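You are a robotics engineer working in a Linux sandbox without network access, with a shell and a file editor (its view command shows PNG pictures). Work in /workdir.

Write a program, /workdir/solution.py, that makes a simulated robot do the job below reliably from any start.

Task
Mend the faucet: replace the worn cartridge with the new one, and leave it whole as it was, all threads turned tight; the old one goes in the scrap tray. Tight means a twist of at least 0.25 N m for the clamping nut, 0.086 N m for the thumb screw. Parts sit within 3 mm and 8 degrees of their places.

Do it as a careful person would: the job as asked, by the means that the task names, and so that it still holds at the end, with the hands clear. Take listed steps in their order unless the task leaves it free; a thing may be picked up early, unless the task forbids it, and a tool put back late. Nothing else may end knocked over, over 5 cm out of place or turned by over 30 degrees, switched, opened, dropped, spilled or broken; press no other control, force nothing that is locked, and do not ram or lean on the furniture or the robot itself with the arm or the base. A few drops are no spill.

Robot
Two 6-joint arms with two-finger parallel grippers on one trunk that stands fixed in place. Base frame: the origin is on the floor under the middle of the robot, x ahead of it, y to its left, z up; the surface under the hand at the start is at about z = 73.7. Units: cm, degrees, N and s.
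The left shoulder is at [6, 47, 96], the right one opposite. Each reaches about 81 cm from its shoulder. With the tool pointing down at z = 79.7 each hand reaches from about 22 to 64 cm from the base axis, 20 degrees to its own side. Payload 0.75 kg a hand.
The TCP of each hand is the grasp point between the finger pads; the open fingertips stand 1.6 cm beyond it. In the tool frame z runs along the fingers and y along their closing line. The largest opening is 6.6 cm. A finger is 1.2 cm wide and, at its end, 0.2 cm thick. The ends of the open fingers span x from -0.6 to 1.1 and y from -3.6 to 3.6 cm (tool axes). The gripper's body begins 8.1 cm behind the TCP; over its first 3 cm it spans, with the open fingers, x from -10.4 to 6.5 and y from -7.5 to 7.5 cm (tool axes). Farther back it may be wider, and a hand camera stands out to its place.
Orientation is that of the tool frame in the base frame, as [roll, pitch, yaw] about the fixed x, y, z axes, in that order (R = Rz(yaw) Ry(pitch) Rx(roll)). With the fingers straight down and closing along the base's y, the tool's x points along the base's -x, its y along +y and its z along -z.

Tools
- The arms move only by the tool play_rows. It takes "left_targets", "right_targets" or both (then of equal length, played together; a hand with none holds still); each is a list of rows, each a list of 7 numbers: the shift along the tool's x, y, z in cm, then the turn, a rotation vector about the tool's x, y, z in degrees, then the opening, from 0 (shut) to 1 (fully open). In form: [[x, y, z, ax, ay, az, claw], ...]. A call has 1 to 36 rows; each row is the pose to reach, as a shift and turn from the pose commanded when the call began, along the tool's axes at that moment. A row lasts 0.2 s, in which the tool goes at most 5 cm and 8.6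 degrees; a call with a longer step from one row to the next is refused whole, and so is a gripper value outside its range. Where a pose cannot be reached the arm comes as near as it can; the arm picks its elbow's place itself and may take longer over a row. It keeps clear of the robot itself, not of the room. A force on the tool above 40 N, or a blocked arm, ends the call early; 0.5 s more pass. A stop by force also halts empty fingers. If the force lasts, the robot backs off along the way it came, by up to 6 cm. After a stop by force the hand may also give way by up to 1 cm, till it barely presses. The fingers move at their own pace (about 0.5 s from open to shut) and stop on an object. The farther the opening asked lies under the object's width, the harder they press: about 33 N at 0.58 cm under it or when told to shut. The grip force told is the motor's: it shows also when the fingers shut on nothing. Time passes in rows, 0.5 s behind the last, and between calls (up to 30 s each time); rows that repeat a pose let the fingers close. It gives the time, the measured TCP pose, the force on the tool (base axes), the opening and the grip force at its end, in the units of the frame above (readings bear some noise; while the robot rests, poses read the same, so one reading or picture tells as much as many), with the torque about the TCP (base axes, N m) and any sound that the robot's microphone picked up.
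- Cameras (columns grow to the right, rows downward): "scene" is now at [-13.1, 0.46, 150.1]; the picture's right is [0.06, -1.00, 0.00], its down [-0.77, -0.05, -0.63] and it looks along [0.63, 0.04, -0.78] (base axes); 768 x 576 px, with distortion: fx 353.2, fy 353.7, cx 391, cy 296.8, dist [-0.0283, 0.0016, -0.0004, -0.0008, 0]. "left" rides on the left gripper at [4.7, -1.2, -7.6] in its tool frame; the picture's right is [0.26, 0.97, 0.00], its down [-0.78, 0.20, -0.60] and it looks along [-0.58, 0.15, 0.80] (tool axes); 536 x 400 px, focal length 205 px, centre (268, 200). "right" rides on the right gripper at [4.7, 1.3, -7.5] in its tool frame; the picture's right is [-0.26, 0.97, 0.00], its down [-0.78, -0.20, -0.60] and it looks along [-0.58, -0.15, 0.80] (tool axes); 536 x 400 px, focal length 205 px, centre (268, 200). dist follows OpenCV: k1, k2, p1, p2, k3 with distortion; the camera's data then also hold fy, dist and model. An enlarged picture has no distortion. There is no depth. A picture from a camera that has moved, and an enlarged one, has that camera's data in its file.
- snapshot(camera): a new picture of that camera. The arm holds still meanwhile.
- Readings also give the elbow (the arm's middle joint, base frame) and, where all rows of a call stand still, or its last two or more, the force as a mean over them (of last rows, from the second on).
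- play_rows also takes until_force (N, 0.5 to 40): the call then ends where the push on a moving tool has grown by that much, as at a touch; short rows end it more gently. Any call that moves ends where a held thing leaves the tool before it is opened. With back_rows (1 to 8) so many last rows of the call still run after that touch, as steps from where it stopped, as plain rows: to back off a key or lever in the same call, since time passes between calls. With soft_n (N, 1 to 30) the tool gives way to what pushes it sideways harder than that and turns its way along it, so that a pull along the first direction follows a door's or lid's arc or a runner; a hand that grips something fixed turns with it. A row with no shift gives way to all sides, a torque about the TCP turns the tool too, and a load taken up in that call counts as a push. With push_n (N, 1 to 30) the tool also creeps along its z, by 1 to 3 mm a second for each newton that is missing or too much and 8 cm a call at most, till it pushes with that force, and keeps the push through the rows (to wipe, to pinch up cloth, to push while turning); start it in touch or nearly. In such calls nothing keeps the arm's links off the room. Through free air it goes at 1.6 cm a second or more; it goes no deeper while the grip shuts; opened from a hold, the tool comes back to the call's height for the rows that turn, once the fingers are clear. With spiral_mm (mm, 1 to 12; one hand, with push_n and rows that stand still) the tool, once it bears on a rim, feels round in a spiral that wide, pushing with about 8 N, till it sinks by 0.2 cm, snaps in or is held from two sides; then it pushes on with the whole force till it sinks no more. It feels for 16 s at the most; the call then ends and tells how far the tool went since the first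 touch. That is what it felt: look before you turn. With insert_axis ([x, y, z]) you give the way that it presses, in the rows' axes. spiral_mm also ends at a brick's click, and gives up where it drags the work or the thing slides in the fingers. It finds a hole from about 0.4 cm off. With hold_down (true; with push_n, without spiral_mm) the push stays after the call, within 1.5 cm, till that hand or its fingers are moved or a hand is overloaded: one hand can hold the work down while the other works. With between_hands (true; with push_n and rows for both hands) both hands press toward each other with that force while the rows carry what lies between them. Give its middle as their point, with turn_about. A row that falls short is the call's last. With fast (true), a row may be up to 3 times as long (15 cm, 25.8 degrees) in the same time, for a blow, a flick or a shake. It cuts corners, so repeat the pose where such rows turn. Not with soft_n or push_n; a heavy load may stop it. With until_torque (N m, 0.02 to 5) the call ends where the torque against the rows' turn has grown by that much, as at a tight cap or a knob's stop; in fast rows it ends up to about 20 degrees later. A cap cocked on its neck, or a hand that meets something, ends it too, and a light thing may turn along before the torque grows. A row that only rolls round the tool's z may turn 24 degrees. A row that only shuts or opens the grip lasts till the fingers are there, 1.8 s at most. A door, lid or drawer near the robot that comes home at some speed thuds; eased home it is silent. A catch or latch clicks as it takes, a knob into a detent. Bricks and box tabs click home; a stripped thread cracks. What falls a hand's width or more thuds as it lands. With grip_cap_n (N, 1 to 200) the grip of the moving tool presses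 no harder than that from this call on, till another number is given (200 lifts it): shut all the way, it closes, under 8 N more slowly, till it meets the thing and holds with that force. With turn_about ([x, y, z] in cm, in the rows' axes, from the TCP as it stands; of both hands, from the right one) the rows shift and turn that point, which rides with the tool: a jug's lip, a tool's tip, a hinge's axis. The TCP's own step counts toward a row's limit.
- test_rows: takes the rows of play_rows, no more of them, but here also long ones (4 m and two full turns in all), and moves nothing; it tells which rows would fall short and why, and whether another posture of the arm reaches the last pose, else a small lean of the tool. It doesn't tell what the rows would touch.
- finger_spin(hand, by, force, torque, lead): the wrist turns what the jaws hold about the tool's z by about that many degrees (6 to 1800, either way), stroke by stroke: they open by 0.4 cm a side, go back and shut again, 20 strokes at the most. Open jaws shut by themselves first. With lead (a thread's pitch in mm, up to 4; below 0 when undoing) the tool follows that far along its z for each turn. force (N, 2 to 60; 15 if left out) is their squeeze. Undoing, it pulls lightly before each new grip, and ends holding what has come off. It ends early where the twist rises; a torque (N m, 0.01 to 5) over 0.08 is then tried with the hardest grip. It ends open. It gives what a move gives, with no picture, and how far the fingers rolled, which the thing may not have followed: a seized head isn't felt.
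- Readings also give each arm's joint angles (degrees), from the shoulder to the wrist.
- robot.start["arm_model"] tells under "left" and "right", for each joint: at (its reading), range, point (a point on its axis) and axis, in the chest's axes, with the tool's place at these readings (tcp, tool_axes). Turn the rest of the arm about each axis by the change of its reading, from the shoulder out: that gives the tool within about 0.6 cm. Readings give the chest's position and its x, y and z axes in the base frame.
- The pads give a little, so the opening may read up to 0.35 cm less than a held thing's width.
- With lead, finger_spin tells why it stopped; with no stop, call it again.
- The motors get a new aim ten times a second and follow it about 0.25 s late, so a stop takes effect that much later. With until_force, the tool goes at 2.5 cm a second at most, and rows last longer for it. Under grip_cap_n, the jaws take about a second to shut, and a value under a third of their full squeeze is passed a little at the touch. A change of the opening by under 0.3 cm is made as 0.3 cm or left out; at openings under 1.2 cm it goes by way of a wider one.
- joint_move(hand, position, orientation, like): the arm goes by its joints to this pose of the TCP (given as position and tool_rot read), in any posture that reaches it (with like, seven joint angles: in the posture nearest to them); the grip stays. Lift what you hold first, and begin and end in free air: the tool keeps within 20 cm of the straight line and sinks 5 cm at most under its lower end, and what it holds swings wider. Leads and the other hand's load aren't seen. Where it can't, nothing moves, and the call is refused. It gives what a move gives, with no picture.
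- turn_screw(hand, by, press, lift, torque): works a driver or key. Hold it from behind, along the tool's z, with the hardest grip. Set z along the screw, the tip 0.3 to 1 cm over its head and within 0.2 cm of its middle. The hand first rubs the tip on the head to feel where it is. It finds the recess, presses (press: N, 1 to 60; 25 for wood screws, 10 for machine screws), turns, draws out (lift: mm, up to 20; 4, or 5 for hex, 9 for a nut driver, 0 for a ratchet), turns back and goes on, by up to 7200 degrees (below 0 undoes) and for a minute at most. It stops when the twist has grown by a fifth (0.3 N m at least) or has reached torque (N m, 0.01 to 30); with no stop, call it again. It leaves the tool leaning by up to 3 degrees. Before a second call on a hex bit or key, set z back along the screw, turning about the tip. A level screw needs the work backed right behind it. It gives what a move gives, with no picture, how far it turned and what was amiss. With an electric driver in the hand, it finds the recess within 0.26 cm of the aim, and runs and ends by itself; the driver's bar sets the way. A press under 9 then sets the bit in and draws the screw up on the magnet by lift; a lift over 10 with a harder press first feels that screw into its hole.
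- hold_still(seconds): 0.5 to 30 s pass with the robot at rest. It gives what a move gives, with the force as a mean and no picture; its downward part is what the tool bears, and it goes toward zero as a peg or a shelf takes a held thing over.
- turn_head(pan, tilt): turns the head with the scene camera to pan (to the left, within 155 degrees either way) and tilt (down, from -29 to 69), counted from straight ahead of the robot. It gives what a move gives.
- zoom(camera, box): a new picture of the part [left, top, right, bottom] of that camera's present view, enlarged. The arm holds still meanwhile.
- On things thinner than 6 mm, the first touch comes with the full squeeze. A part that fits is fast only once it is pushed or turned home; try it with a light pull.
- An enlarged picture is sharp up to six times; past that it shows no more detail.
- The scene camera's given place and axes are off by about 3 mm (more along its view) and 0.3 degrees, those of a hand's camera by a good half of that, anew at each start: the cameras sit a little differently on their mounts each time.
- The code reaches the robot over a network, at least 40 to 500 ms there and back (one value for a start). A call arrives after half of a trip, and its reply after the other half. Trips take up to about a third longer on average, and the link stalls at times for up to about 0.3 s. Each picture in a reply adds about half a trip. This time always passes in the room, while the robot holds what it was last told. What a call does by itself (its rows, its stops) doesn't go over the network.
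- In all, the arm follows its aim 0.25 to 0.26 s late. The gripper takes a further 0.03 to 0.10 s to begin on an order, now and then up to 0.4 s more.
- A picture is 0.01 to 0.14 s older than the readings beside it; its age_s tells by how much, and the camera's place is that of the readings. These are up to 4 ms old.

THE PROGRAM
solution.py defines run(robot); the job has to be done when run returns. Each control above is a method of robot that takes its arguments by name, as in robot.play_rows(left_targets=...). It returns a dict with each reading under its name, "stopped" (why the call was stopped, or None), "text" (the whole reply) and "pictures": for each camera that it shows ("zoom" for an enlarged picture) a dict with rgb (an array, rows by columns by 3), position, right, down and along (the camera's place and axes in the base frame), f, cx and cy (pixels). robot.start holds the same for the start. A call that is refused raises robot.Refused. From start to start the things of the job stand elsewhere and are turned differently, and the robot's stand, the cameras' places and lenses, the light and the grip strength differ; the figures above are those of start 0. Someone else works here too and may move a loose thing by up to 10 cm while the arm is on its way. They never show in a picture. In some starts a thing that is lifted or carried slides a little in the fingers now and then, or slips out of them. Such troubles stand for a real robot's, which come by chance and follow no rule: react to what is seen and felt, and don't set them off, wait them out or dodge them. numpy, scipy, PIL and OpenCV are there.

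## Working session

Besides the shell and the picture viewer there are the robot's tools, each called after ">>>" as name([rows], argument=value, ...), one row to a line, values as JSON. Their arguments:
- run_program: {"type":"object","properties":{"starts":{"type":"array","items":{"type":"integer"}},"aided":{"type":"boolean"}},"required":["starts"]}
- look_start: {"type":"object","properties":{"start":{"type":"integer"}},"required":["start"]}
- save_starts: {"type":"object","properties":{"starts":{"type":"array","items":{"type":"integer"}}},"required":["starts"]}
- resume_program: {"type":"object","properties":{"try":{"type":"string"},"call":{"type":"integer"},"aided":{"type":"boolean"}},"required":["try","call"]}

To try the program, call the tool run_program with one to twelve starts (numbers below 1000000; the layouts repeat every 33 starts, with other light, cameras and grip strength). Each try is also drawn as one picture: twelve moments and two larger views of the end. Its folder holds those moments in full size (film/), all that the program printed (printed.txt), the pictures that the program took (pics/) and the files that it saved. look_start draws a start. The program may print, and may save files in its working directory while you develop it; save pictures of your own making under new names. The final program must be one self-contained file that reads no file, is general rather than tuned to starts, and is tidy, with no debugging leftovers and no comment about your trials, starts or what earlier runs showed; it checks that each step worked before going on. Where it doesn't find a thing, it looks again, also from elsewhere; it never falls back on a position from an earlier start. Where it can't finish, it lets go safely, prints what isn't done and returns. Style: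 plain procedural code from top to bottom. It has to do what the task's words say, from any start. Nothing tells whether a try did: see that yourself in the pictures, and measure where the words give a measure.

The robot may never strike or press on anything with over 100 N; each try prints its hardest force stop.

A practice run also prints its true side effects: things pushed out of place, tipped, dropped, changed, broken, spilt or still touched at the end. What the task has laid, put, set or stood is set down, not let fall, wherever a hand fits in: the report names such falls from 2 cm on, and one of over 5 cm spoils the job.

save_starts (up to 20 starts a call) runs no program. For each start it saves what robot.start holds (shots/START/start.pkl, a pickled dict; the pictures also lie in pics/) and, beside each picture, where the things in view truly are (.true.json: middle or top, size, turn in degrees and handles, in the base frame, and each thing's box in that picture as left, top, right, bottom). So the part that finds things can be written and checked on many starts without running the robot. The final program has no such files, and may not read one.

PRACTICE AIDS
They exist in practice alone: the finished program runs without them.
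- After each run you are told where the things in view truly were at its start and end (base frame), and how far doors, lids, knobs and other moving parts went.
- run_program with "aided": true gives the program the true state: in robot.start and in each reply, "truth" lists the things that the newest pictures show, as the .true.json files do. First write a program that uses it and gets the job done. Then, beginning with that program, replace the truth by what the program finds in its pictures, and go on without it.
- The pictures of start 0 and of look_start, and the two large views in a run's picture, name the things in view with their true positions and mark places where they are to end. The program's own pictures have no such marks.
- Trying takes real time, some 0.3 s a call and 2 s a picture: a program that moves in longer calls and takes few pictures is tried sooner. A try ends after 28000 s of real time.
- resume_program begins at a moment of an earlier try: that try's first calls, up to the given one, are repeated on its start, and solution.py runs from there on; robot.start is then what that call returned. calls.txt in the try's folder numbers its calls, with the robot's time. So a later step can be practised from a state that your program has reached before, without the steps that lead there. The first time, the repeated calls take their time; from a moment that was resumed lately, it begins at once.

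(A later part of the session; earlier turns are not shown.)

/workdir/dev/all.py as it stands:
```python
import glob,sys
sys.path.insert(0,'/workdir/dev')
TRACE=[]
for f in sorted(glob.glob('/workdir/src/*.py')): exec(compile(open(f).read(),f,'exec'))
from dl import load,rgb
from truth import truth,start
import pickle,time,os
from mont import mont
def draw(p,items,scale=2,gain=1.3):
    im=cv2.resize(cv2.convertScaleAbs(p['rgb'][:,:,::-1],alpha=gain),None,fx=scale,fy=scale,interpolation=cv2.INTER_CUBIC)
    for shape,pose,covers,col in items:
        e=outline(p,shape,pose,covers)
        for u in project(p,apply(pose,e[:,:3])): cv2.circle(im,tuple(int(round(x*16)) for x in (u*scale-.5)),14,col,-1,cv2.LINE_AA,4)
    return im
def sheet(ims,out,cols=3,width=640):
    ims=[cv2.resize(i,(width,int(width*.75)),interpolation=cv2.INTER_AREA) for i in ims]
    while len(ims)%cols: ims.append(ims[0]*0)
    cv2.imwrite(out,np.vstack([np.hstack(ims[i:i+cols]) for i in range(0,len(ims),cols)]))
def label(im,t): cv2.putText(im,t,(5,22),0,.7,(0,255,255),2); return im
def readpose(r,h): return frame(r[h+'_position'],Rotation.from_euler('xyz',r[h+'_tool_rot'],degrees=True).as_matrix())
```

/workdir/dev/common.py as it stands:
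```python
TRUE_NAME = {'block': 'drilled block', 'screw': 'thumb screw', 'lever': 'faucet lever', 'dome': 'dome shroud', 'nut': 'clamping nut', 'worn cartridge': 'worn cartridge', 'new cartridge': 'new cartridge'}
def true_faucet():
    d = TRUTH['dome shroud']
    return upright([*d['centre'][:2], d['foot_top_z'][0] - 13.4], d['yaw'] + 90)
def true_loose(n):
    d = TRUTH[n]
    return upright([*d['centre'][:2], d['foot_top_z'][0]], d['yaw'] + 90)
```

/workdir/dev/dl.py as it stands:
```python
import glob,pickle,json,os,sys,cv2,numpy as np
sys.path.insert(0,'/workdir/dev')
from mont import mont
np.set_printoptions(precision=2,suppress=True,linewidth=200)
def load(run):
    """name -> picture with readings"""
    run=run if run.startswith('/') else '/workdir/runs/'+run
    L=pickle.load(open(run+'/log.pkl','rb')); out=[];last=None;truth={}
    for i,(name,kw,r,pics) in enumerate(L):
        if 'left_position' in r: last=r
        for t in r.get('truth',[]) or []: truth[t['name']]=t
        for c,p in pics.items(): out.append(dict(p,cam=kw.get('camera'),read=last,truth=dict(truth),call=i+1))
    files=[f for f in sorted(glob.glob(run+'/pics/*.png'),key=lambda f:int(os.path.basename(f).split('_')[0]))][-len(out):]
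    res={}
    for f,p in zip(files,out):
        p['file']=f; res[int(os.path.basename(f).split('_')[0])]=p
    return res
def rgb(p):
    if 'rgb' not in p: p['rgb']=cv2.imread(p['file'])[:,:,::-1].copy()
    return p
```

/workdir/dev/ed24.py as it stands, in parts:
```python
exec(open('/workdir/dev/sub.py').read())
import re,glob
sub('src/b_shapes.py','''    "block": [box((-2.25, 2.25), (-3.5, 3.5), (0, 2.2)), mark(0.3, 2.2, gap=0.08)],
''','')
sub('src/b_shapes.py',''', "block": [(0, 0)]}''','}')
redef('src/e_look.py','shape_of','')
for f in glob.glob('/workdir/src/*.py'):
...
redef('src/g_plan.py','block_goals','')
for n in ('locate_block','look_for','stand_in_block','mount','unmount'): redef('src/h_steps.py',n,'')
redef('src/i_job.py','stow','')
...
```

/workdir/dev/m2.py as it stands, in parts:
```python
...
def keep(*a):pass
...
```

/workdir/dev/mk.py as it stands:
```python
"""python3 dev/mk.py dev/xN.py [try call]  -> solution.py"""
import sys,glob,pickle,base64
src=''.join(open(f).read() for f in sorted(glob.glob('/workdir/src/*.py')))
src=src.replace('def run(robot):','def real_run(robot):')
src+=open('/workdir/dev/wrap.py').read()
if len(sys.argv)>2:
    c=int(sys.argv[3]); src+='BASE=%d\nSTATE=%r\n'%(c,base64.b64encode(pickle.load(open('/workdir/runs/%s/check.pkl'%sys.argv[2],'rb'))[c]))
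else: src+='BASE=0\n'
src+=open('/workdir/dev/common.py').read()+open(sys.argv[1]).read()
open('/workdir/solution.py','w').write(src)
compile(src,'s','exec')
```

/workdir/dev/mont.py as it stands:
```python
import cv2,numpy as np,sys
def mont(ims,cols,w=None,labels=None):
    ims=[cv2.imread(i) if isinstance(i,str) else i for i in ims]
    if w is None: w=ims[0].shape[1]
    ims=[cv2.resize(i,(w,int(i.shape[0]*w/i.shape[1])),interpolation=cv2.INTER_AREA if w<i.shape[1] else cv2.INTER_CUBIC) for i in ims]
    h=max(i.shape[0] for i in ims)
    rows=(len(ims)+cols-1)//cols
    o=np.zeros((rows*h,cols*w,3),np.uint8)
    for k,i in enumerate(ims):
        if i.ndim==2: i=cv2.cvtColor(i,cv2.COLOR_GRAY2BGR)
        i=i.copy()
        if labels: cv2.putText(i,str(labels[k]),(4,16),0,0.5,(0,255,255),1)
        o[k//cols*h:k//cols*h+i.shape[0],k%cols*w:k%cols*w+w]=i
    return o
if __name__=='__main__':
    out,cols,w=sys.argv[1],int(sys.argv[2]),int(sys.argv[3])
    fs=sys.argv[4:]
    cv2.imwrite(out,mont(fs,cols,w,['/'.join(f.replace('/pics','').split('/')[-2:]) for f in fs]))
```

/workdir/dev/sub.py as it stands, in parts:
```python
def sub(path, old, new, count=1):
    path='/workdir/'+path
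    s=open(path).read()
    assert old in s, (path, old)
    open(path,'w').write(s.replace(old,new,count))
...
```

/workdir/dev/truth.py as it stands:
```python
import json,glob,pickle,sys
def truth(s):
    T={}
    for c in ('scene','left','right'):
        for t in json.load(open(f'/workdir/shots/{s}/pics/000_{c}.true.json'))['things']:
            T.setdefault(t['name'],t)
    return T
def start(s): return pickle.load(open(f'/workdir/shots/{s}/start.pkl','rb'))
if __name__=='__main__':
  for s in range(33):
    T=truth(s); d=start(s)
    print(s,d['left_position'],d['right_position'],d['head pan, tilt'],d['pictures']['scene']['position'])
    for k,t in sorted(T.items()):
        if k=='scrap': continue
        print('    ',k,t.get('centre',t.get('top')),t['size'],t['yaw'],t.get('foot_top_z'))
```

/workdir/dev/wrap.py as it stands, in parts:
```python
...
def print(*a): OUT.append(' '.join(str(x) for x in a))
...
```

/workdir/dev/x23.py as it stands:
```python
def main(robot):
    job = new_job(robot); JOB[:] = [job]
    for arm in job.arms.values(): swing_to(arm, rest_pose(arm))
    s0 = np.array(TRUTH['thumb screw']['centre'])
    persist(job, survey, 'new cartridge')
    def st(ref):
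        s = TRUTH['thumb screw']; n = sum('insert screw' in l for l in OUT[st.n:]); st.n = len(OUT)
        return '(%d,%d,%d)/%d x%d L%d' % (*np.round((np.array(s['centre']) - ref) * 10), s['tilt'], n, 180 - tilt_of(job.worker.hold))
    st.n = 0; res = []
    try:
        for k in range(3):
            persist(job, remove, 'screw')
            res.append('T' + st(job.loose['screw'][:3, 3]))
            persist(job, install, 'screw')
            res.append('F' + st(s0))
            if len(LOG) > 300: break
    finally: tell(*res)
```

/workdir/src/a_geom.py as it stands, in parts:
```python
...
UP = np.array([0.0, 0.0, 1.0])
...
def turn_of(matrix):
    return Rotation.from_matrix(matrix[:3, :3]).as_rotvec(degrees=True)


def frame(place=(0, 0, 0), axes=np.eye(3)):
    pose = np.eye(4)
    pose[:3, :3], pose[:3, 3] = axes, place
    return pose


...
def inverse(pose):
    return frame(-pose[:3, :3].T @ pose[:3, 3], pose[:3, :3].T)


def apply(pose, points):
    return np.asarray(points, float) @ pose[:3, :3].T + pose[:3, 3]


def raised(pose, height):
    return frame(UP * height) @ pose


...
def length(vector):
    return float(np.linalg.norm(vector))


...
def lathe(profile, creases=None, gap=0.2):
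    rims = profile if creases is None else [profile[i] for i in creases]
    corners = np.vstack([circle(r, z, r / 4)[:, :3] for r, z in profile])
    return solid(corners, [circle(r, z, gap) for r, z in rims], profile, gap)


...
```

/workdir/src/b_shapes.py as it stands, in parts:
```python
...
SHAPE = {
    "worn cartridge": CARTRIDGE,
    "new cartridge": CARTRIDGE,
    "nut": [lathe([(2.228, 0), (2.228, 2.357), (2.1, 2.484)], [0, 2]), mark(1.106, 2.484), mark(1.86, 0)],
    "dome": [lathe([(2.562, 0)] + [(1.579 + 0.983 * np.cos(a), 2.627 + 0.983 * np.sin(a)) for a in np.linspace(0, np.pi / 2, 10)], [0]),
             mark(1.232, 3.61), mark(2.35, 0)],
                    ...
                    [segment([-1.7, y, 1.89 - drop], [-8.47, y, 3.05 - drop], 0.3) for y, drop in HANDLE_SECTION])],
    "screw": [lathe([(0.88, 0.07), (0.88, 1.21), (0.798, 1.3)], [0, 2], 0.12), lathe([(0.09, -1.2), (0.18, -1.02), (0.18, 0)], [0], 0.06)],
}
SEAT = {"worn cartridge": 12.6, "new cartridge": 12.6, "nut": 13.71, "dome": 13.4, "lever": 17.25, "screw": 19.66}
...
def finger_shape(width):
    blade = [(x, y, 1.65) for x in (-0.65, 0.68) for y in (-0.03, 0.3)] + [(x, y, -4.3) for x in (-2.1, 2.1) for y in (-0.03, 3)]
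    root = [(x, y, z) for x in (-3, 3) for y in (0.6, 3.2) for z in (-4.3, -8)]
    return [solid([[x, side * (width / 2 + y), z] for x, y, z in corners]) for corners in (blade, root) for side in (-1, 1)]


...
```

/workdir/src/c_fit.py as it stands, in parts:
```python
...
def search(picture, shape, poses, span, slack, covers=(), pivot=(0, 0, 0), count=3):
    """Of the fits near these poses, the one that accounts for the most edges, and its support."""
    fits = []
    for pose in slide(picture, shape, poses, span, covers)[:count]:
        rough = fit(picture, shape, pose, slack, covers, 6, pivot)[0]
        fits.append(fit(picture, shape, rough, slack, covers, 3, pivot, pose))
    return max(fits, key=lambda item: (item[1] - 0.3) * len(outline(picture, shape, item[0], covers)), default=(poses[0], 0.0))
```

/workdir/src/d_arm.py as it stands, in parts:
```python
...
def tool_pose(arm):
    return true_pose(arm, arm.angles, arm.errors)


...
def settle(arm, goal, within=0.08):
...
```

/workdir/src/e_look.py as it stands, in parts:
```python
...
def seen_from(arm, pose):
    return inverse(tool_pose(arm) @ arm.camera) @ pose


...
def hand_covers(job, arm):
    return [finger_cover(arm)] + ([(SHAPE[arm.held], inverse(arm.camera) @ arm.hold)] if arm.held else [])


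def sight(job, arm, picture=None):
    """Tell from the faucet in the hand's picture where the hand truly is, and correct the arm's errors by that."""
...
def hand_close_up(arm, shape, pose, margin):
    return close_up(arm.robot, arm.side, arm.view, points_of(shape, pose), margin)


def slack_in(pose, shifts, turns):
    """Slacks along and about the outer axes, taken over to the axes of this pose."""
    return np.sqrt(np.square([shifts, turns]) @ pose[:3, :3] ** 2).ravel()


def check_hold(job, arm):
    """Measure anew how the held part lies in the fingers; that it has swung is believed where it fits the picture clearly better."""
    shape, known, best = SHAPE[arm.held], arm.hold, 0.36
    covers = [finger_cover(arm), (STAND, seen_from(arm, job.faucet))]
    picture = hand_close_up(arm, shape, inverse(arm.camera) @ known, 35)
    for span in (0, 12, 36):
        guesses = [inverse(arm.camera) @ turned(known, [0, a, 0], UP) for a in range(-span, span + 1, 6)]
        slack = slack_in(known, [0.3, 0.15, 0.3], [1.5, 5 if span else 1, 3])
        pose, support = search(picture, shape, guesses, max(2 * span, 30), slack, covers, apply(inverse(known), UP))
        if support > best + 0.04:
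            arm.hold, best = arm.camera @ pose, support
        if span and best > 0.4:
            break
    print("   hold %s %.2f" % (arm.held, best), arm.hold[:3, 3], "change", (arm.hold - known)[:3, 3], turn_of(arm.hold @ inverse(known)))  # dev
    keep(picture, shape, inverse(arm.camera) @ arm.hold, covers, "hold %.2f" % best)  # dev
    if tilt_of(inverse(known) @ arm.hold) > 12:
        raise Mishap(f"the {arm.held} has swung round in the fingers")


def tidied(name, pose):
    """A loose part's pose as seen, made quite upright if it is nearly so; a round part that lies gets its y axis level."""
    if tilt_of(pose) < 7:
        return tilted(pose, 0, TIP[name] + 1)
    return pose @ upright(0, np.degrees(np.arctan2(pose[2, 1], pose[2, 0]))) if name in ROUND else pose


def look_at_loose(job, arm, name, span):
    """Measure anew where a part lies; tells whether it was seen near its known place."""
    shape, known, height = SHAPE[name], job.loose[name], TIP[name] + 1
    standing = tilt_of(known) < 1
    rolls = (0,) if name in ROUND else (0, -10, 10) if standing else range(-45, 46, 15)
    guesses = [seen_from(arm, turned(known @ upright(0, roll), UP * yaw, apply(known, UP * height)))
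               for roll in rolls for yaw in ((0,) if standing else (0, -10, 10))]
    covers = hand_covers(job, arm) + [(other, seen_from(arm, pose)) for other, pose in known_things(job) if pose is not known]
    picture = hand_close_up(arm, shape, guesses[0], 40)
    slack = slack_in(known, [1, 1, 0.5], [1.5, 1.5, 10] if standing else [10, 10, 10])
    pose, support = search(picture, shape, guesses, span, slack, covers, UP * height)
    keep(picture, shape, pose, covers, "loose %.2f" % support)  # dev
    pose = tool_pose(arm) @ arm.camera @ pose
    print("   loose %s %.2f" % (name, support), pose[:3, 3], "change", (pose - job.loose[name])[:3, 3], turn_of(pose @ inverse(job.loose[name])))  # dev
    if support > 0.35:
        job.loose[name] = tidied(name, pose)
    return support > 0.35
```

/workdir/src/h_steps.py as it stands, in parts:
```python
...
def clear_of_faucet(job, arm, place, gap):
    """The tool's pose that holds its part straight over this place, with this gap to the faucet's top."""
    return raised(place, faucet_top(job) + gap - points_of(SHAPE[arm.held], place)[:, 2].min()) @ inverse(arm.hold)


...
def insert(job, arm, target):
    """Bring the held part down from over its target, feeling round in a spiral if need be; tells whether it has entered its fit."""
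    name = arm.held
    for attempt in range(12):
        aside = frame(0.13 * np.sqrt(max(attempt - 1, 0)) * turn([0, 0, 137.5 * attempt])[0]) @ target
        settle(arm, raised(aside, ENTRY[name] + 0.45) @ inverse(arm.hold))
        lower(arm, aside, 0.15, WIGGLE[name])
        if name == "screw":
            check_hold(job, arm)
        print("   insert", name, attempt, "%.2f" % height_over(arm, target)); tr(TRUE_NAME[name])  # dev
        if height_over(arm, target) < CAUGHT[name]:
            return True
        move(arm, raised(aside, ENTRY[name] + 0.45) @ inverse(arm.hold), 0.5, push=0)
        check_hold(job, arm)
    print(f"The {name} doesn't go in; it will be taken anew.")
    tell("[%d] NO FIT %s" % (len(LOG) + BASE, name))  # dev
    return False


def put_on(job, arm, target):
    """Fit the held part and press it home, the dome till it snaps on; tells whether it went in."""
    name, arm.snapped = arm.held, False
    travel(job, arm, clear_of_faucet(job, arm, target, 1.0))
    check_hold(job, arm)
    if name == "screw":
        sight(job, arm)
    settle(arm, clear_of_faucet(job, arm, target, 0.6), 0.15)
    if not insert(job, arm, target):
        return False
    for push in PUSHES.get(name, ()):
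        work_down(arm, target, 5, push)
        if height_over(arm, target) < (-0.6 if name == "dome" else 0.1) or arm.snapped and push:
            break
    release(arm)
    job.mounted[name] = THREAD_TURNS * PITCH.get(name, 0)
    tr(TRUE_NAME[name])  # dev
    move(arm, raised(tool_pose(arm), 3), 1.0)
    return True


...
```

View /workdir/tmp/a.png

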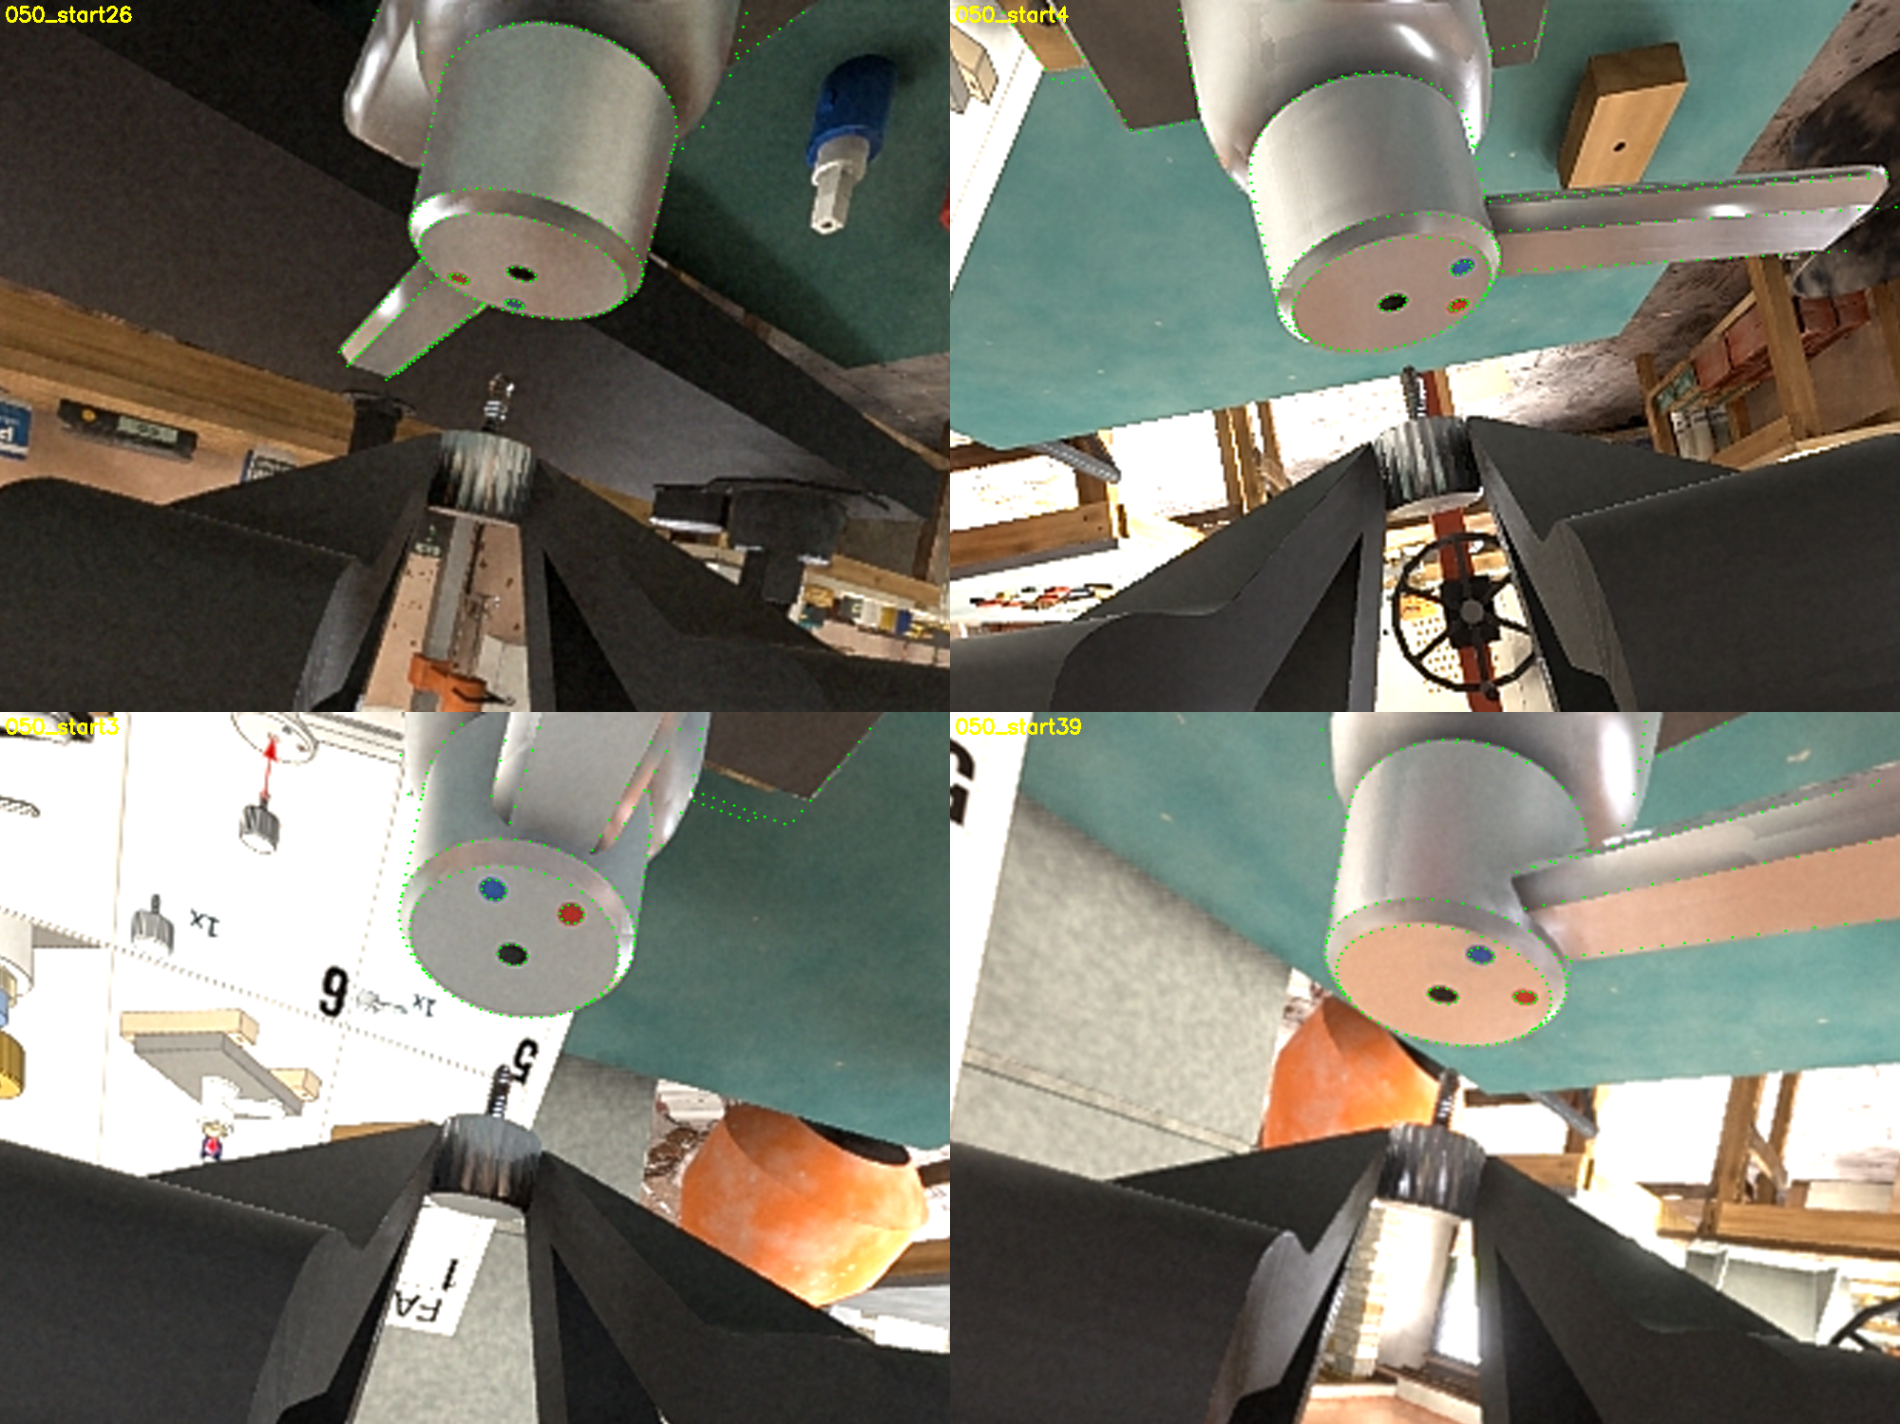

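```bash
cd /workdir && cat > dev/c21.py <<'E'
exec(open('/workdir/dev/all.py').read())
for run,c in [('050_start26',94),('050_start4',248),('050_start3',95),('050_start39',122),('050_start37',97),('050_start48',141)]:
    P={p['call']:p for p in load(run).values()}
    f=[p for k,p in sorted(P.items()) if 'faucet lever' in p['truth']][0]
    print(run,{k:(f['truth']['faucet lever'][k],P[c+1]['truth']['faucet lever'][k]) for k in ('centre','yaw','tilt','foot_top_z')})
E
python3 dev/c21.py
```

```text
050_start26 {'centre': ([34.5, 23.0, 93.6], [34.5, 22.9, 93.4]), 'yaw': (-83.0, -83.0), 'tilt': (0, 3), 'foot_top_z': ([92.0, 95.1], [91.5, 95.3])}
050_start4 {'centre': ([43.8, 0.0, 92.0], [43.8, 0.0, 91.8]), 'yaw': (-126.0, -126.0), 'tilt': (0, 3), 'foot_top_z': ([90.4, 93.6], [90.0, 93.7])}
050_start3 {'centre': ([36.6, 14.0, 91.9], [36.6, 14.0, 91.7]), 'yaw': (-47.0, -47.0), 'tilt': (0, 3), 'foot_top_z': ([90.3, 93.5], [89.9, 93.6])}
050_start39 {'centre': ([41.8, 6.2, 92.7], [41.7, 6.2, 92.5]), 'yaw': (-104.0, -104.0), 'tilt': (0, 3), 'foot_top_z': ([91.1, 94.2], [90.6, 94.4])}
050_start37 {'centre': ([31.0, 30.9, 92.3], [30.9, 31.0, 92.2]), 'yaw': (-81.0, -83.0), 'tilt': (0, 2), 'foot_top_z': ([90.7, 93.9], [90.4, 94.0])}
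050_start48 {'centre': ([52.4, 8.0, 93.4], [52.4, 8.0, 93.3]), 'yaw': (-121.0, -121.0), 'tilt': (0, 3), 'foot_top_z': ([91.9, 95.0], [91.4, 95.1])}
```

```bash
cd /workdir && cat dev/sub.py dev/c11.py && cat > dev/ed25.py <<'E'
exec(open('/workdir/dev/sub.py').read())
sub('src/b_shapes.py','lathe([(0.88, 0.07), (0.88, 1.21), (0.798, 1.3)], [0, 2], 0.12)','lathe([(0.798, 0), (0.88, 0.09), (0.88, 1.21), (0.798, 1.3)], [0, 3], 0.12)')
sub('src/e_look.py','''def check_hold(job, arm):''','''def at_distances(name, poses):
    """Guesses in a camera's frame; the screw gets nearer and farther ones too, since its knurls catch a fit of the wrong size."""
    return [frame(pose[:3, 3] * share) @ pose for share in ((0, -0.04, 0.04) if name == "screw" else (0,)) for pose in poses]


def check_hold(job, arm):''')
sub('src/e_look.py','search(picture, shape, guesses, max(2 * span, 30)','search(picture, shape, at_distances(arm.held, guesses), max(2 * span, 30)')
sub('src/e_look.py','search(picture, shape, guesses, span, slack','search(picture, shape, at_distances(name, guesses), span, slack')
sub('src/e_look.py','''def tidied(name, pose):''','''def aim_at_hole(job, arm, target):
    """The screw's target, shifted to where the hand's camera sees the hole in the lever, which droops while it is loose."""
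    shape, known, hole = SHAPE["lever"], seen_from(arm, raised(job.faucet, SEAT["lever"])), UP * (SEAT["screw"] - SEAT["lever"])
    picture = hand_close_up(arm, shape[:1], known, 30)
    pose, support = search(picture, shape, [known], 40, [0.5, 0.5, 0.5, 3, 3, 3], hand_covers(job, arm), hole)
    keep(picture, shape, pose, hand_covers(job, arm), "hole %.2f" % support)  # dev
    shift = apply(tool_pose(arm) @ arm.camera @ pose, hole) - target[:3, 3]
    print("   hole %.2f" % support, shift, turn_of(inverse(known) @ pose))  # dev
    return frame(shift) @ target if support > 0.45 and length(shift) < 1 else target


def tidied(name, pose):''')
sub('src/h_steps.py','''    if name == "screw":
        sight(job, arm)
    settle(arm, clear_of_faucet(job, arm, target, 0.6), 0.15)
    if not insert(job, arm, target):''','''    settle(arm, clear_of_faucet(job, arm, target, 0.6), 0.15)
    if not insert(job, arm, aim_at_hole(job, arm, target) if name == "screw" else target):''')
E
python3 dev/ed25.py && cat > dev/c19.py <<'E'
exec(open('/workdir/dev/all.py').read())
np.set_printoptions(precision=2,suppress=True,linewidth=200)
D=pickle.load(open('tmp/sideholds.pkl','rb'))
shape=SHAPE['screw']
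for i,(run,c,p,p0,cam,pose,w,centre,up,tilt) in enumerate(D):
    cov=[(finger_shape(w),inverse(cam))]
    los=centre/length(centre); R=[]
    for pic in (p,p0):
      for d0 in np.arange(-0.8,0.61,0.35):
        T=frame(centre+los*d0-apply(pose,UP*0.05))@pose
        known=cam@T
        slack = slack_in(known, [0.3, 0.15, 0.3], [1.5, 3, 3])
        q,s=search(pic,shape,at_distances('screw',[T]),30,slack,cov,apply(inverse(known),UP))
        e=apply(q,UP*0.05)-centre
        R.append((s,e@los,q))
    print(i,run[4:],' '.join('%.2f:%.2f'%(r[1],r[0]) for r in R))
E
python3 dev/c19.py
```

```text
def sub(path, old, new, count=1):
    path='/workdir/'+path
    s=open(path).read()
    assert old in s, (path, old)
    open(path,'w').write(s.replace(old,new,count))
def redef(path, name, new):
    """replace a top-level function"""
    import re
    path='/workdir/'+path
    s=open(path).read()
    m=re.search(r'^def %s\(.*?(?=^\S|\Z)'%name, s, re.S|re.M)
    assert m, name
    tail='\n\n' if m.end()<len(s) else ''
    open(path,'w').write(s[:m.start()]+(new.strip('\n')+'\n'+tail if new else '')+s[m.end():])
exec(open('/workdir/dev/all.py').read())
np.set_printoptions(precision=2,suppress=True,linewidth=200)
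data=pickle.load(open('tmp/screwholds.pkl','rb'))
shape=SHAPE['screw']
for slide_ in (0,0.3,0.6):
    R=[]
    for run,c,p,cam,prior,w in data:
        true=prior; known=prior@frame(UP*slide_)
        covers=[(finger_shape(w),inverse(cam))]; r=[]
        for span in (0,12):
            guesses = [inverse(cam) @ turned(known, [0, a, 0], UP) for a in range(-span, span + 1, 6)]
            slack = slack_in(known, [0.3, 0.15, 0.3], [1.5, max(span / 2.4, 1), 3])
            pose, s = search(p, shape, guesses, 24, slack, covers, apply(inverse(known), UP))
            r.append([s,length((inverse(true)@cam@pose@[0,0,-1.2,1])[:2])])
        R.append([*r[0],*r[1],r[1][1] if r[1][0]>max(r[0][0] if r[0][0]>0.4 else 0,0.32)+0.08 else r[0][1]])
    R=np.array(R); print('slide',slide_,'support diff',np.percentile(R[:,2]-R[:,0],[0,10,50,90,97,100]),'tight s',np.percentile(R[:,0],[0,10,50]))
    for k,n in ((1,'tight'),(3,'wide'),(4,'chosen')): print('  ',n,np.percentile(R[:,k],[50,90,100]))
0 start26 -0.32:0.71 -0.32:0.71 -0.33:0.71 -0.23:0.69 -0.21:0.69 -0.30:0.59 -0.28:0.59 -0.28:0.59 -0.22:0.54 0.12:0.52
1 start26 -0.27:0.64 -0.23:0.64 -0.25:0.64 -0.24:0.64 -0.22:0.64 -0.25:0.50 -0.26:0.50 -0.21:0.50 0.63:0.50 0.98:0.53
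2 start26 -0.34:0.58 -0.34:0.58 -0.35:0.58 -0.33:0.58 -0.32:0.58 -0.34:0.59 -0.34:0.59 -0.35:0.59 -0.33:0.59 -0.31:0.58
3 start26 -0.34:0.70 -0.32:0.70 -0.33:0.70 -0.33:0.70 -0.31:0.70 -0.30:0.61 -0.29:0.61 -0.29:0.61 -0.30:0.61 0.72:0.49
4 start26 -0.31:0.61 -0.31:0.61 -0.31:0.61 -0.30:0.61 -0.28:0.60 -0.29:0.61 -0.29:0.61 -0.28:0.61 -0.28:0.61 0.06:0.50
5 start26 -0.37:0.54 -0.28:0.58 -0.39:0.54 -0.26:0.57 -0.26:0.58 -0.31:0.59 -0.29:0.60 -0.29:0.59 -0.30:0.59 -0.28:0.59
6 start26 -0.28:0.63 -0.29:0.63 -0.29:0.63 -0.27:0.63 -0.26:0.62 -0.29:0.60 -0.29:0.60 -0.29:0.60 -0.28:0.60 0.63:0.46
7 start26 -0.33:0.59 -0.31:0.59 -0.31:0.59 -0.32:0.58 -0.38:0.56 -0.33:0.64 -0.33:0.64 -0.31:0.64 -0.30:0.64 0.63:0.51
8 start26 -0.28:0.75 -0.26:0.75 -0.27:0.75 -0.25:0.75 -0.24:0.75 -0.24:0.64 -0.24:0.64 -0.25:0.64 -0.23:0.64 -0.21:0.63
9 start26 -0.35:0.63 -0.35:0.63 -0.35:0.63 -0.34:0.63 -0.32:0.62 -0.32:0.64 -0.33:0.65 -0.31:0.65 -0.31:0.65 0.60:0.51
10 start26 -0.35:0.65 -0.35:0.65 -0.36:0.65 -0.34:0.65 -0.33:0.65 -0.36:0.67 -0.33:0.67 -0.33:0.67 -0.34:0.67 -0.32:0.66
11 start26 -0.64:0.47 -0.30:0.64 -0.31:0.64 0.61:0.49 -0.28:0.63 -0.26:0.75 -0.26:0.75 -0.24:0.75 -0.24:0.75 -0.23:0.74
12 start3 0.10:0.80 0.11:0.80 0.12:0.80 0.13:0.80 0.12:0.80 -0.07:0.57 0.07:0.61 0.10:0.60 0.09:0.60 0.09:0.60
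13 start3 0.06:0.76 0.08:0.76 0.08:0.76 0.07:0.76 0.09:0.76 0.03:0.61 0.05:0.61 0.07:0.61 0.07:0.61 0.07:0.61
14 start3 0.11:0.76 0.12:0.77 0.13:0.77 0.14:0.78 0.14:0.78 0.08:0.57 0.10:0.58 0.10:0.57 0.09:0.57 0.11:0.58
15 start37 -0.01:0.67 -0.02:0.67 -0.00:0.67 0.02:0.68 0.01:0.67 -0.28:0.54 -0.26:0.55 -0.27:0.55 -0.27:0.55 -0.10:0.53
16 start37 -0.69:0.81 -0.59:0.82 -0.61:0.82 -0.27:0.79 -0.20:0.78 -0.31:0.71 -0.34:0.71 -0.24:0.70 -0.28:0.70 -0.20:0.68
17 start37 0.07:0.72 0.07:0.72 0.14:0.74 0.14:0.74 0.15:0.73 0.05:0.64 0.06:0.65 0.06:0.65 0.06:0.65 0.07:0.65
18 start4 -0.33:0.79 -0.33:0.79 -0.33:0.79 -0.32:0.79 -0.31:0.80 -0.38:0.61 -0.39:0.61 -0.37:0.61 -0.37:0.61 0.50:0.55
19 start4 -0.34:0.81 -0.34:0.81 -0.33:0.81 -0.32:0.81 -0.31:0.80 -0.36:0.58 -0.36:0.57 -0.34:0.57 -0.26:0.56 0.77:0.46
20 start4 -0.25:0.80 -0.23:0.80 -0.24:0.81 -0.24:0.81 -0.23:0.80 -0.27:0.59 -0.25:0.59 -0.26:0.59 -0.26:0.59 -0.24:0.59
21 start4 -0.28:0.81 -0.28:0.80 -0.28:0.81 -0.27:0.81 -0.23:0.64 -0.30:0.58 -0.27:0.58 -0.28:0.58 -0.28:0.58 0.70:0.51
22 start48 -0.37:0.76 -0.39:0.75 -0.41:0.76 -0.12:0.78 -0.08:0.77 -0.20:0.77 -0.20:0.77 -0.14:0.76 -0.16:0.77 -0.10:0.75
23 start48 -0.38:0.42 0.13:0.66 0.13:0.66 0.12:0.66 0.15:0.66 0.13:0.59 0.15:0.60 0.17:0.60 0.17:0.60 0.16:0.60
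24 start48 -0.10:0.79 0.01:0.83 0.01:0.83 0.03:0.83 0.02:0.83 -0.04:0.75 -0.02:0.76 -0.03:0.76 -0.03:0.76 -0.01:0.76
25 start39 0.04:0.74 0.06:0.74 0.07:0.76 0.08:0.75 0.06:0.76 0.00:0.61 0.02:0.62 0.04:0.63 0.04:0.62 0.03:0.62
26 start39 0.18:0.68 0.20:0.68 0.20:0.68 0.23:0.68 0.21:0.68 0.06:0.54 0.15:0.58 0.17:0.58 0.17:0.58 0.16:0.58
```

```bash
cd /workdir && sed -i 's/search(p, shape, guesses, 24/search(p, shape, at_distances("screw",guesses), 24/' dev/c11.py && python3 dev/c11.py && python3 dev/mk.py dev/x23.py
```

```text
slide 0 support diff [-0.08 -0.01  0.    0.02  0.03  0.09] tight s [0.39 0.67 0.75]
   tight [0.09 0.16 0.34]
   wide [0.1  0.2  0.52]
   chosen [0.09 0.17 0.35]
slide 0.3 support diff [-0.12 -0.01  0.    0.03  0.06  0.1 ] tight s [0.37 0.65 0.73]
   tight [0.1  0.19 0.33]
   wide [0.12 0.27 0.53]
   chosen [0.11 0.2  0.53]
slide 0.6 support diff [-0.42 -0.09  0.01  0.14  0.3   0.49] tight s [0.18 0.31 0.7 ]
   tight [0.15 0.26 0.63]
   wide [0.13 0.26 0.6 ]
   chosen [0.14 0.23 0.55]
```

>>> run_program(starts=[26,3,37,4,48,39], aided=true)

```text
start 26: the program ran to its end; ended at 344 s after 228 calls; force stops 0; side effects: none; picture: runs/051_start26/film.png
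truly, at the start (base frame, cm): new cartridge middle [31.4, 3.0, 78.1], turned 100.0 degrees; faucet lever middle [34.5, 23.0, 93.6], turned -83.0 degrees; dome shroud middle [37.8, 23.4, 90.0], turned -83.0 degrees; thumb screw middle [37.8, 23.4, 94.5], turned -83.0 degrees; scrap top [39.6, -8.6, 75.2], turned 7.0 degrees; drilled block middle [20.5, 41.5, 75.9], turned -83.0 degrees
truly, at the end (base frame, cm): new cartridge middle [31.4, 3.0, 78.1], turned 100.0 degrees; faucet lever middle [34.5, 23.0, 93.4], turned -83.0 degrees; dome shroud middle [37.8, 23.4, 90.0], turned -83.0 degrees; thumb screw middle [37.8, 23.4, 94.8], turned 171.0 degrees; scrap top [39.6, -8.6, 75.2], turned 7.0 degrees; drilled block middle [20.5, 41.5, 75.9], turned -83.0 degrees; dehumidifier switch middle [52.5, -36.3, 74.0], turned to -0.0 degrees (shut 0.0, open 50.0)
truly, parts that move: dehumidifier switch turns from 0 (shut) to 50 (open) degrees: -0 at the start, -0 to -0 on the way, -0 at the end
T(-2,0,1)/90 x0 L37 F(0,0,3)/0 x1 L54 T(-3,0,0)/90 x0 L37 F(0,0,3)/0 x1 L54 T(-3,-1,1)/90 x0 L37 F(0,0,3)/0 x1 L54
calls 228 pictures 50 real 298 s

start 3: the program ran to its end; ended at 385 s after 238 calls; force stops 0; side effects: none; picture: runs/051_start3/film.png
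truly, at the start (base frame, cm): new cartridge middle [27.0, -1.5, 76.4], turned 69.0 degrees; faucet lever middle [36.6, 14.0, 91.9], turned -47.0 degrees; dome shroud middle [39.1, 16.3, 88.3], turned -47.0 degrees; thumb screw middle [39.1, 16.3, 92.9], turned -47.0 degrees; scrap top [59.3, -8.6, 73.5], turned 43.0 degrees; leaflet middle [64.6, 18.7, 86.4], turned -57.0 degrees
truly, at the end (base frame, cm): new cartridge middle [27.0, -1.5, 76.4], turned 69.0 degrees; faucet lever middle [36.6, 14.1, 91.7], turned -47.0 degrees; dome shroud middle [39.1, 16.3, 88.3], turned -47.0 degrees; thumb screw middle [-5.6, 37.2, 74.0], turned 3.0 degrees; scrap top [59.3, -8.6, 73.5], turned 43.0 degrees
[109] MISHAP something holds the hand up
[127] MISHAP the screw is no longer where it was
[153] MISHAP the screw has swung round in the fingers
[155] MISHAP the screw slipped out of the fingers
[171] MISHAP the screw lies out of reach
[179] MISHAP the screw lies out of reach
[187] MISHAP the screw lies out of reach
[196] MISHAP the screw lies out of reach
[204] MISHAP the screw lies out of reach
[213] MISHAP the screw lies out of reach
[222] MISHAP the screw lies out of reach
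[230] MISHAP the screw lies out of reach
[238] MISHAP the screw lies out of reach
T(-9,1,-1)/90 x0 L38
Traceback (most recent call last):
  File "solution.py", line 1728, in run
    try: main(Logged(robot))
         ~~~~^^^^^^^^^^^^^^^
  File "solution.py", line 1755, in main
    persist(job, install, 'screw')
    ~~~~~~~^^^^^^^^^^^^^^^^^^^^^^^
  File "solution.py", line 1639, in persist
    raise Stuck("too many tries failed")
<run_path>.Stuck: too many tries failed

calls 238 pictures 105 real 360 s

start 37: the program ran to its end; ended at 508 s after 407 calls; force stops 0; side effects: none; picture: runs/051_start37/film.png
truly, at the start (base frame, cm): new cartridge middle [41.3, 20.2, 76.9], turned -55.0 degrees; faucet lever middle [31.0, 30.9, 92.3], turned -81.0 degrees; dome shroud middle [34.2, 31.5, 88.7], turned -81.0 degrees; thumb screw middle [34.2, 31.5, 93.3], turned -81.0 degrees; scrap top [36.3, 3.7, 74.0], turned -101.0 degrees; humidity dial middle [55.0, -50.3, 72.6], turned to 0.0 degrees (shut 0.0, open 180.0); dehumidifier switch middle [51.0, -27.7, 72.8], turned to -0.0 degrees (shut 0.0, open 50.0); leaflet middle [55.6, 25.1, 86.8], turned -80.0 degrees; drilled block middle [16.4, 48.9, 74.7], turned -81.0 degrees
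truly, at the end (base frame, cm): new cartridge middle [41.3, 20.2, 76.9], turned -55.0 degrees; faucet lever middle [30.9, 31.0, 92.2], turned -81.0 degrees; dome shroud middle [34.2, 31.5, 88.7], turned -81.0 degrees; scrap top [36.3, 3.7, 74.0], turned -101.0 degrees; leaflet middle [55.6, 25.1, 86.8], turned -80.0 degrees
truly, parts that move: humidity dial turns from 0 (shut) to 180 (open) degrees: 0 at the start, 0 to 0 on the way, 0 at the end; dehumidifier switch turns from 0 (shut) to 50 (open) degrees: -0 at the start, -0 to -0 on the way, -0 at the end
[233] MISHAP something holds the hand up
[235] MISHAP the screw slipped out of the fingers
[269] MISHAP the screw lies out of reach
[298] MISHAP the screw lies out of reach
[308] MISHAP the screw lies out of reach
[347] MISHAP the screw lies out of reach
[358] MISHAP the screw lies out of reach
[362] MISHAP the screw lies out of reach
[373] MISHAP the screw lies out of reach
[384] MISHAP the screw lies out of reach
[388] MISHAP the screw lies out of reach
[392] MISHAP the screw lies out of reach
[396] MISHAP the screw lies out of reach
[407] MISHAP the screw lies out of reach
T(-2,6,7)/90 x0 L38 F(0,0,2)/0 x1 L50 T(1,7,6)/90 x0 L37 F(0,0,2)/0 x1 L50 T(0,5,9)/90 x0 L38
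Traceback (most recent call last):
  File "solution.py", line 1728, in run
    try: main(Logged(robot))
         ~~~~^^^^^^^^^^^^^^^
  File "solution.py", line 1755, in main
    persist(job, install, 'screw')
    ~~~~~~~^^^^^^^^^^^^^^^^^^^^^^^
  File "solution.py", line 1639, in persist
    raise Stuck("too many tries failed")
<run_path>.Stuck: too many tries failed

calls 407 pictures 189 real 501 s

start 4: the program ran to its end; ended at 449 s after 304 calls; force stops 0; side effects: none; picture: runs/051_start4/film.png
truly, at the start (base frame, cm): new cartridge middle [43.4, -14.9, 76.5], turned -100.0 degrees; faucet lever middle [43.8, 0.0, 92.0], turned -126.0 degrees; dome shroud middle [46.5, -2.0, 88.4], turned -126.0 degrees; thumb screw middle [46.5, -2.0, 93.0], turned -126.0 degrees; scrap top [28.3, -23.1, 73.6], turned -146.0 degrees; scrap tray middle [28.3, -23.1, 74.6], turned -146.0 degrees; leaflet middle [57.1, -21.5, 86.5], turned -125.0 degrees
truly, at the end (base frame, cm): new cartridge middle [43.4, -14.9, 76.5], turned -100.0 degrees; faucet lever middle [43.7, 0.0, 91.8], turned -126.0 degrees; dome shroud middle [46.5, -2.0, 88.4], turned -126.0 degrees; thumb screw middle [46.5, -2.0, 93.2], turned 92.0 degrees; scrap top [28.3, -23.1, 73.6], turned -146.0 degrees; scrap tray middle [28.3, -23.1, 74.6], turned -146.0 degrees
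T(0,-1,1)/90 x0 L37 F(0,0,2)/0 x7 L60 T(-1,-1,2)/90 x0 L37 F(0,0,2)/0 x7 L55
calls 304 pictures 61 real 410 s

start 48: the program ran to its end; ended at 505 s after 356 calls; force stops 0; side effects: none; picture: runs/051_start48/film.png
truly, at the start (base frame, cm): new cartridge middle [48.9, -7.7, 78.0], turned -68.0 degrees; faucet lever middle [52.4, 8.0, 93.4], turned -121.0 degrees; dome shroud middle [55.3, 6.3, 89.8], turned -121.0 degrees; thumb screw middle [55.3, 6.3, 94.4], turned -121.0 degrees; scrap top [36.3, -15.3, 75.1], turned 27.0 degrees; scrap tray middle [36.3, -15.3, 76.1], turned 27.0 degrees; leaflet middle [61.0, -24.6, 88.0], turned -134.0 degrees
truly, at the end (base frame, cm): new cartridge middle [48.9, -7.7, 78.0], turned -68.0 degrees; faucet lever middle [52.4, 8.0, 93.3], turned -121.0 degrees; dome shroud middle [55.3, 6.3, 89.8], turned -121.0 degrees; thumb screw middle [67.2, 28.2, 75.6], turned 12.0 degrees; scrap top [36.3, -15.3, 75.1], turned 27.0 degrees; dehumidifier switch middle [30.4, -49.9, 73.9], turned to -0.0 degrees (shut 0.0, open 50.0); humidity dial middle [19.2, -70.0, 73.7], turned to 0.0 degrees (shut 0.0, open 180.0); drilled block middle [52.6, 31.1, 75.8], turned -121.0 degrees
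truly, parts that move: dehumidifier switch turns from 0 (shut) to 50 (open) degrees: -0 at the start, -0 to -0 on the way, -0 at the end; humidity dial turns from 0 (shut) to 180 (open) degrees: 0 at the start, 0 to 0 on the way, 0 at the end
[277] MISHAP the screw lies out of reach
[284] MISHAP the screw lies out of reach
[290] MISHAP the screw lies out of reach
[296] MISHAP the screw lies out of reach
[302] MISHAP the screw lies out of reach
[308] MISHAP the screw lies out of reach
[314] MISHAP the screw lies out of reach
[320] MISHAP the screw lies out of reach
[326] MISHAP the screw lies out of reach
[332] MISHAP the screw lies out of reach
[338] MISHAP the screw lies out of reach
[344] MISHAP the screw lies out of reach
[350] MISHAP the screw lies out of reach
[356] MISHAP the screw lies out of reach
T(2,8,4)/90 x0 L38 F(0,0,2)/0 x3 L57 T(5,8,5)/90 x0 L38 F(0,0,2)/0 x1 L54 T(8,7,5)/90 x0 L37
Traceback (most recent call last):
  File "solution.py", line 1728, in run
    try: main(Logged(robot))
         ~~~~^^^^^^^^^^^^^^^
  File "solution.py", line 1755, in main
    persist(job, install, 'screw')
    ~~~~~~~^^^^^^^^^^^^^^^^^^^^^^^
  File "solution.py", line 1639, in persist
    raise Stuck("too many tries failed")
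<run_path>.Stuck: too many tries failed

calls 356 pictures 110 real 466 s

start 39: the program ran to its end; ended at 621 s after 440 calls; force stops 0; side effects: none; picture: runs/051_start39/film.png
truly, at the start (base frame, cm): new cartridge middle [38.8, -5.7, 77.2], turned 153.0 degrees; faucet lever middle [41.8, 6.2, 92.7], turned -104.0 degrees; dome shroud middle [45.0, 5.4, 89.1], turned -104.0 degrees; thumb screw middle [45.0, 5.4, 93.6], turned -104.0 degrees; scrap top [32.6, -18.7, 74.3], turned -52.0 degrees; scrap tray middle [32.6, -18.7, 75.3], turned -52.0 degrees; drilled block middle [35.4, 28.5, 75.0], turned -104.0 degrees
truly, at the end (base frame, cm): new cartridge middle [38.8, -5.7, 77.2], turned 153.0 degrees; faucet lever middle [41.7, 6.2, 92.5], turned -104.0 degrees; dome shroud middle [45.0, 5.4, 89.1], turned -104.0 degrees; thumb screw middle [45.0, 5.4, 93.9], turned -55.0 degrees; scrap top [32.6, -18.7, 74.3], turned -52.0 degrees; dehumidifier switch middle [37.1, -55.6, 73.1], turned to -0.0 degrees (shut 0.0, open 50.0); drilled block middle [35.4, 28.5, 75.0], turned -104.0 degrees
truly, parts that move: dehumidifier switch turns from 0 (shut) to 50 (open) degrees: -0 at the start, -0 to -0 on the way, -0 at the end
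[143] MISHAP something holds the hand up
[421] MISHAP something holds the hand up
[435] MISHAP something holds the hand up
T(7,-1,3)/90 x0 L38 F(0,0,3)/0 x3 L60 T(3,-1,5)/90 x0 L38 F(0,0,3)/0 x1 L55 T(4,2,3)/90 x0 L37 F(0,0,3)/0 x10 L61
calls 440 pictures 83 real 553 s
```

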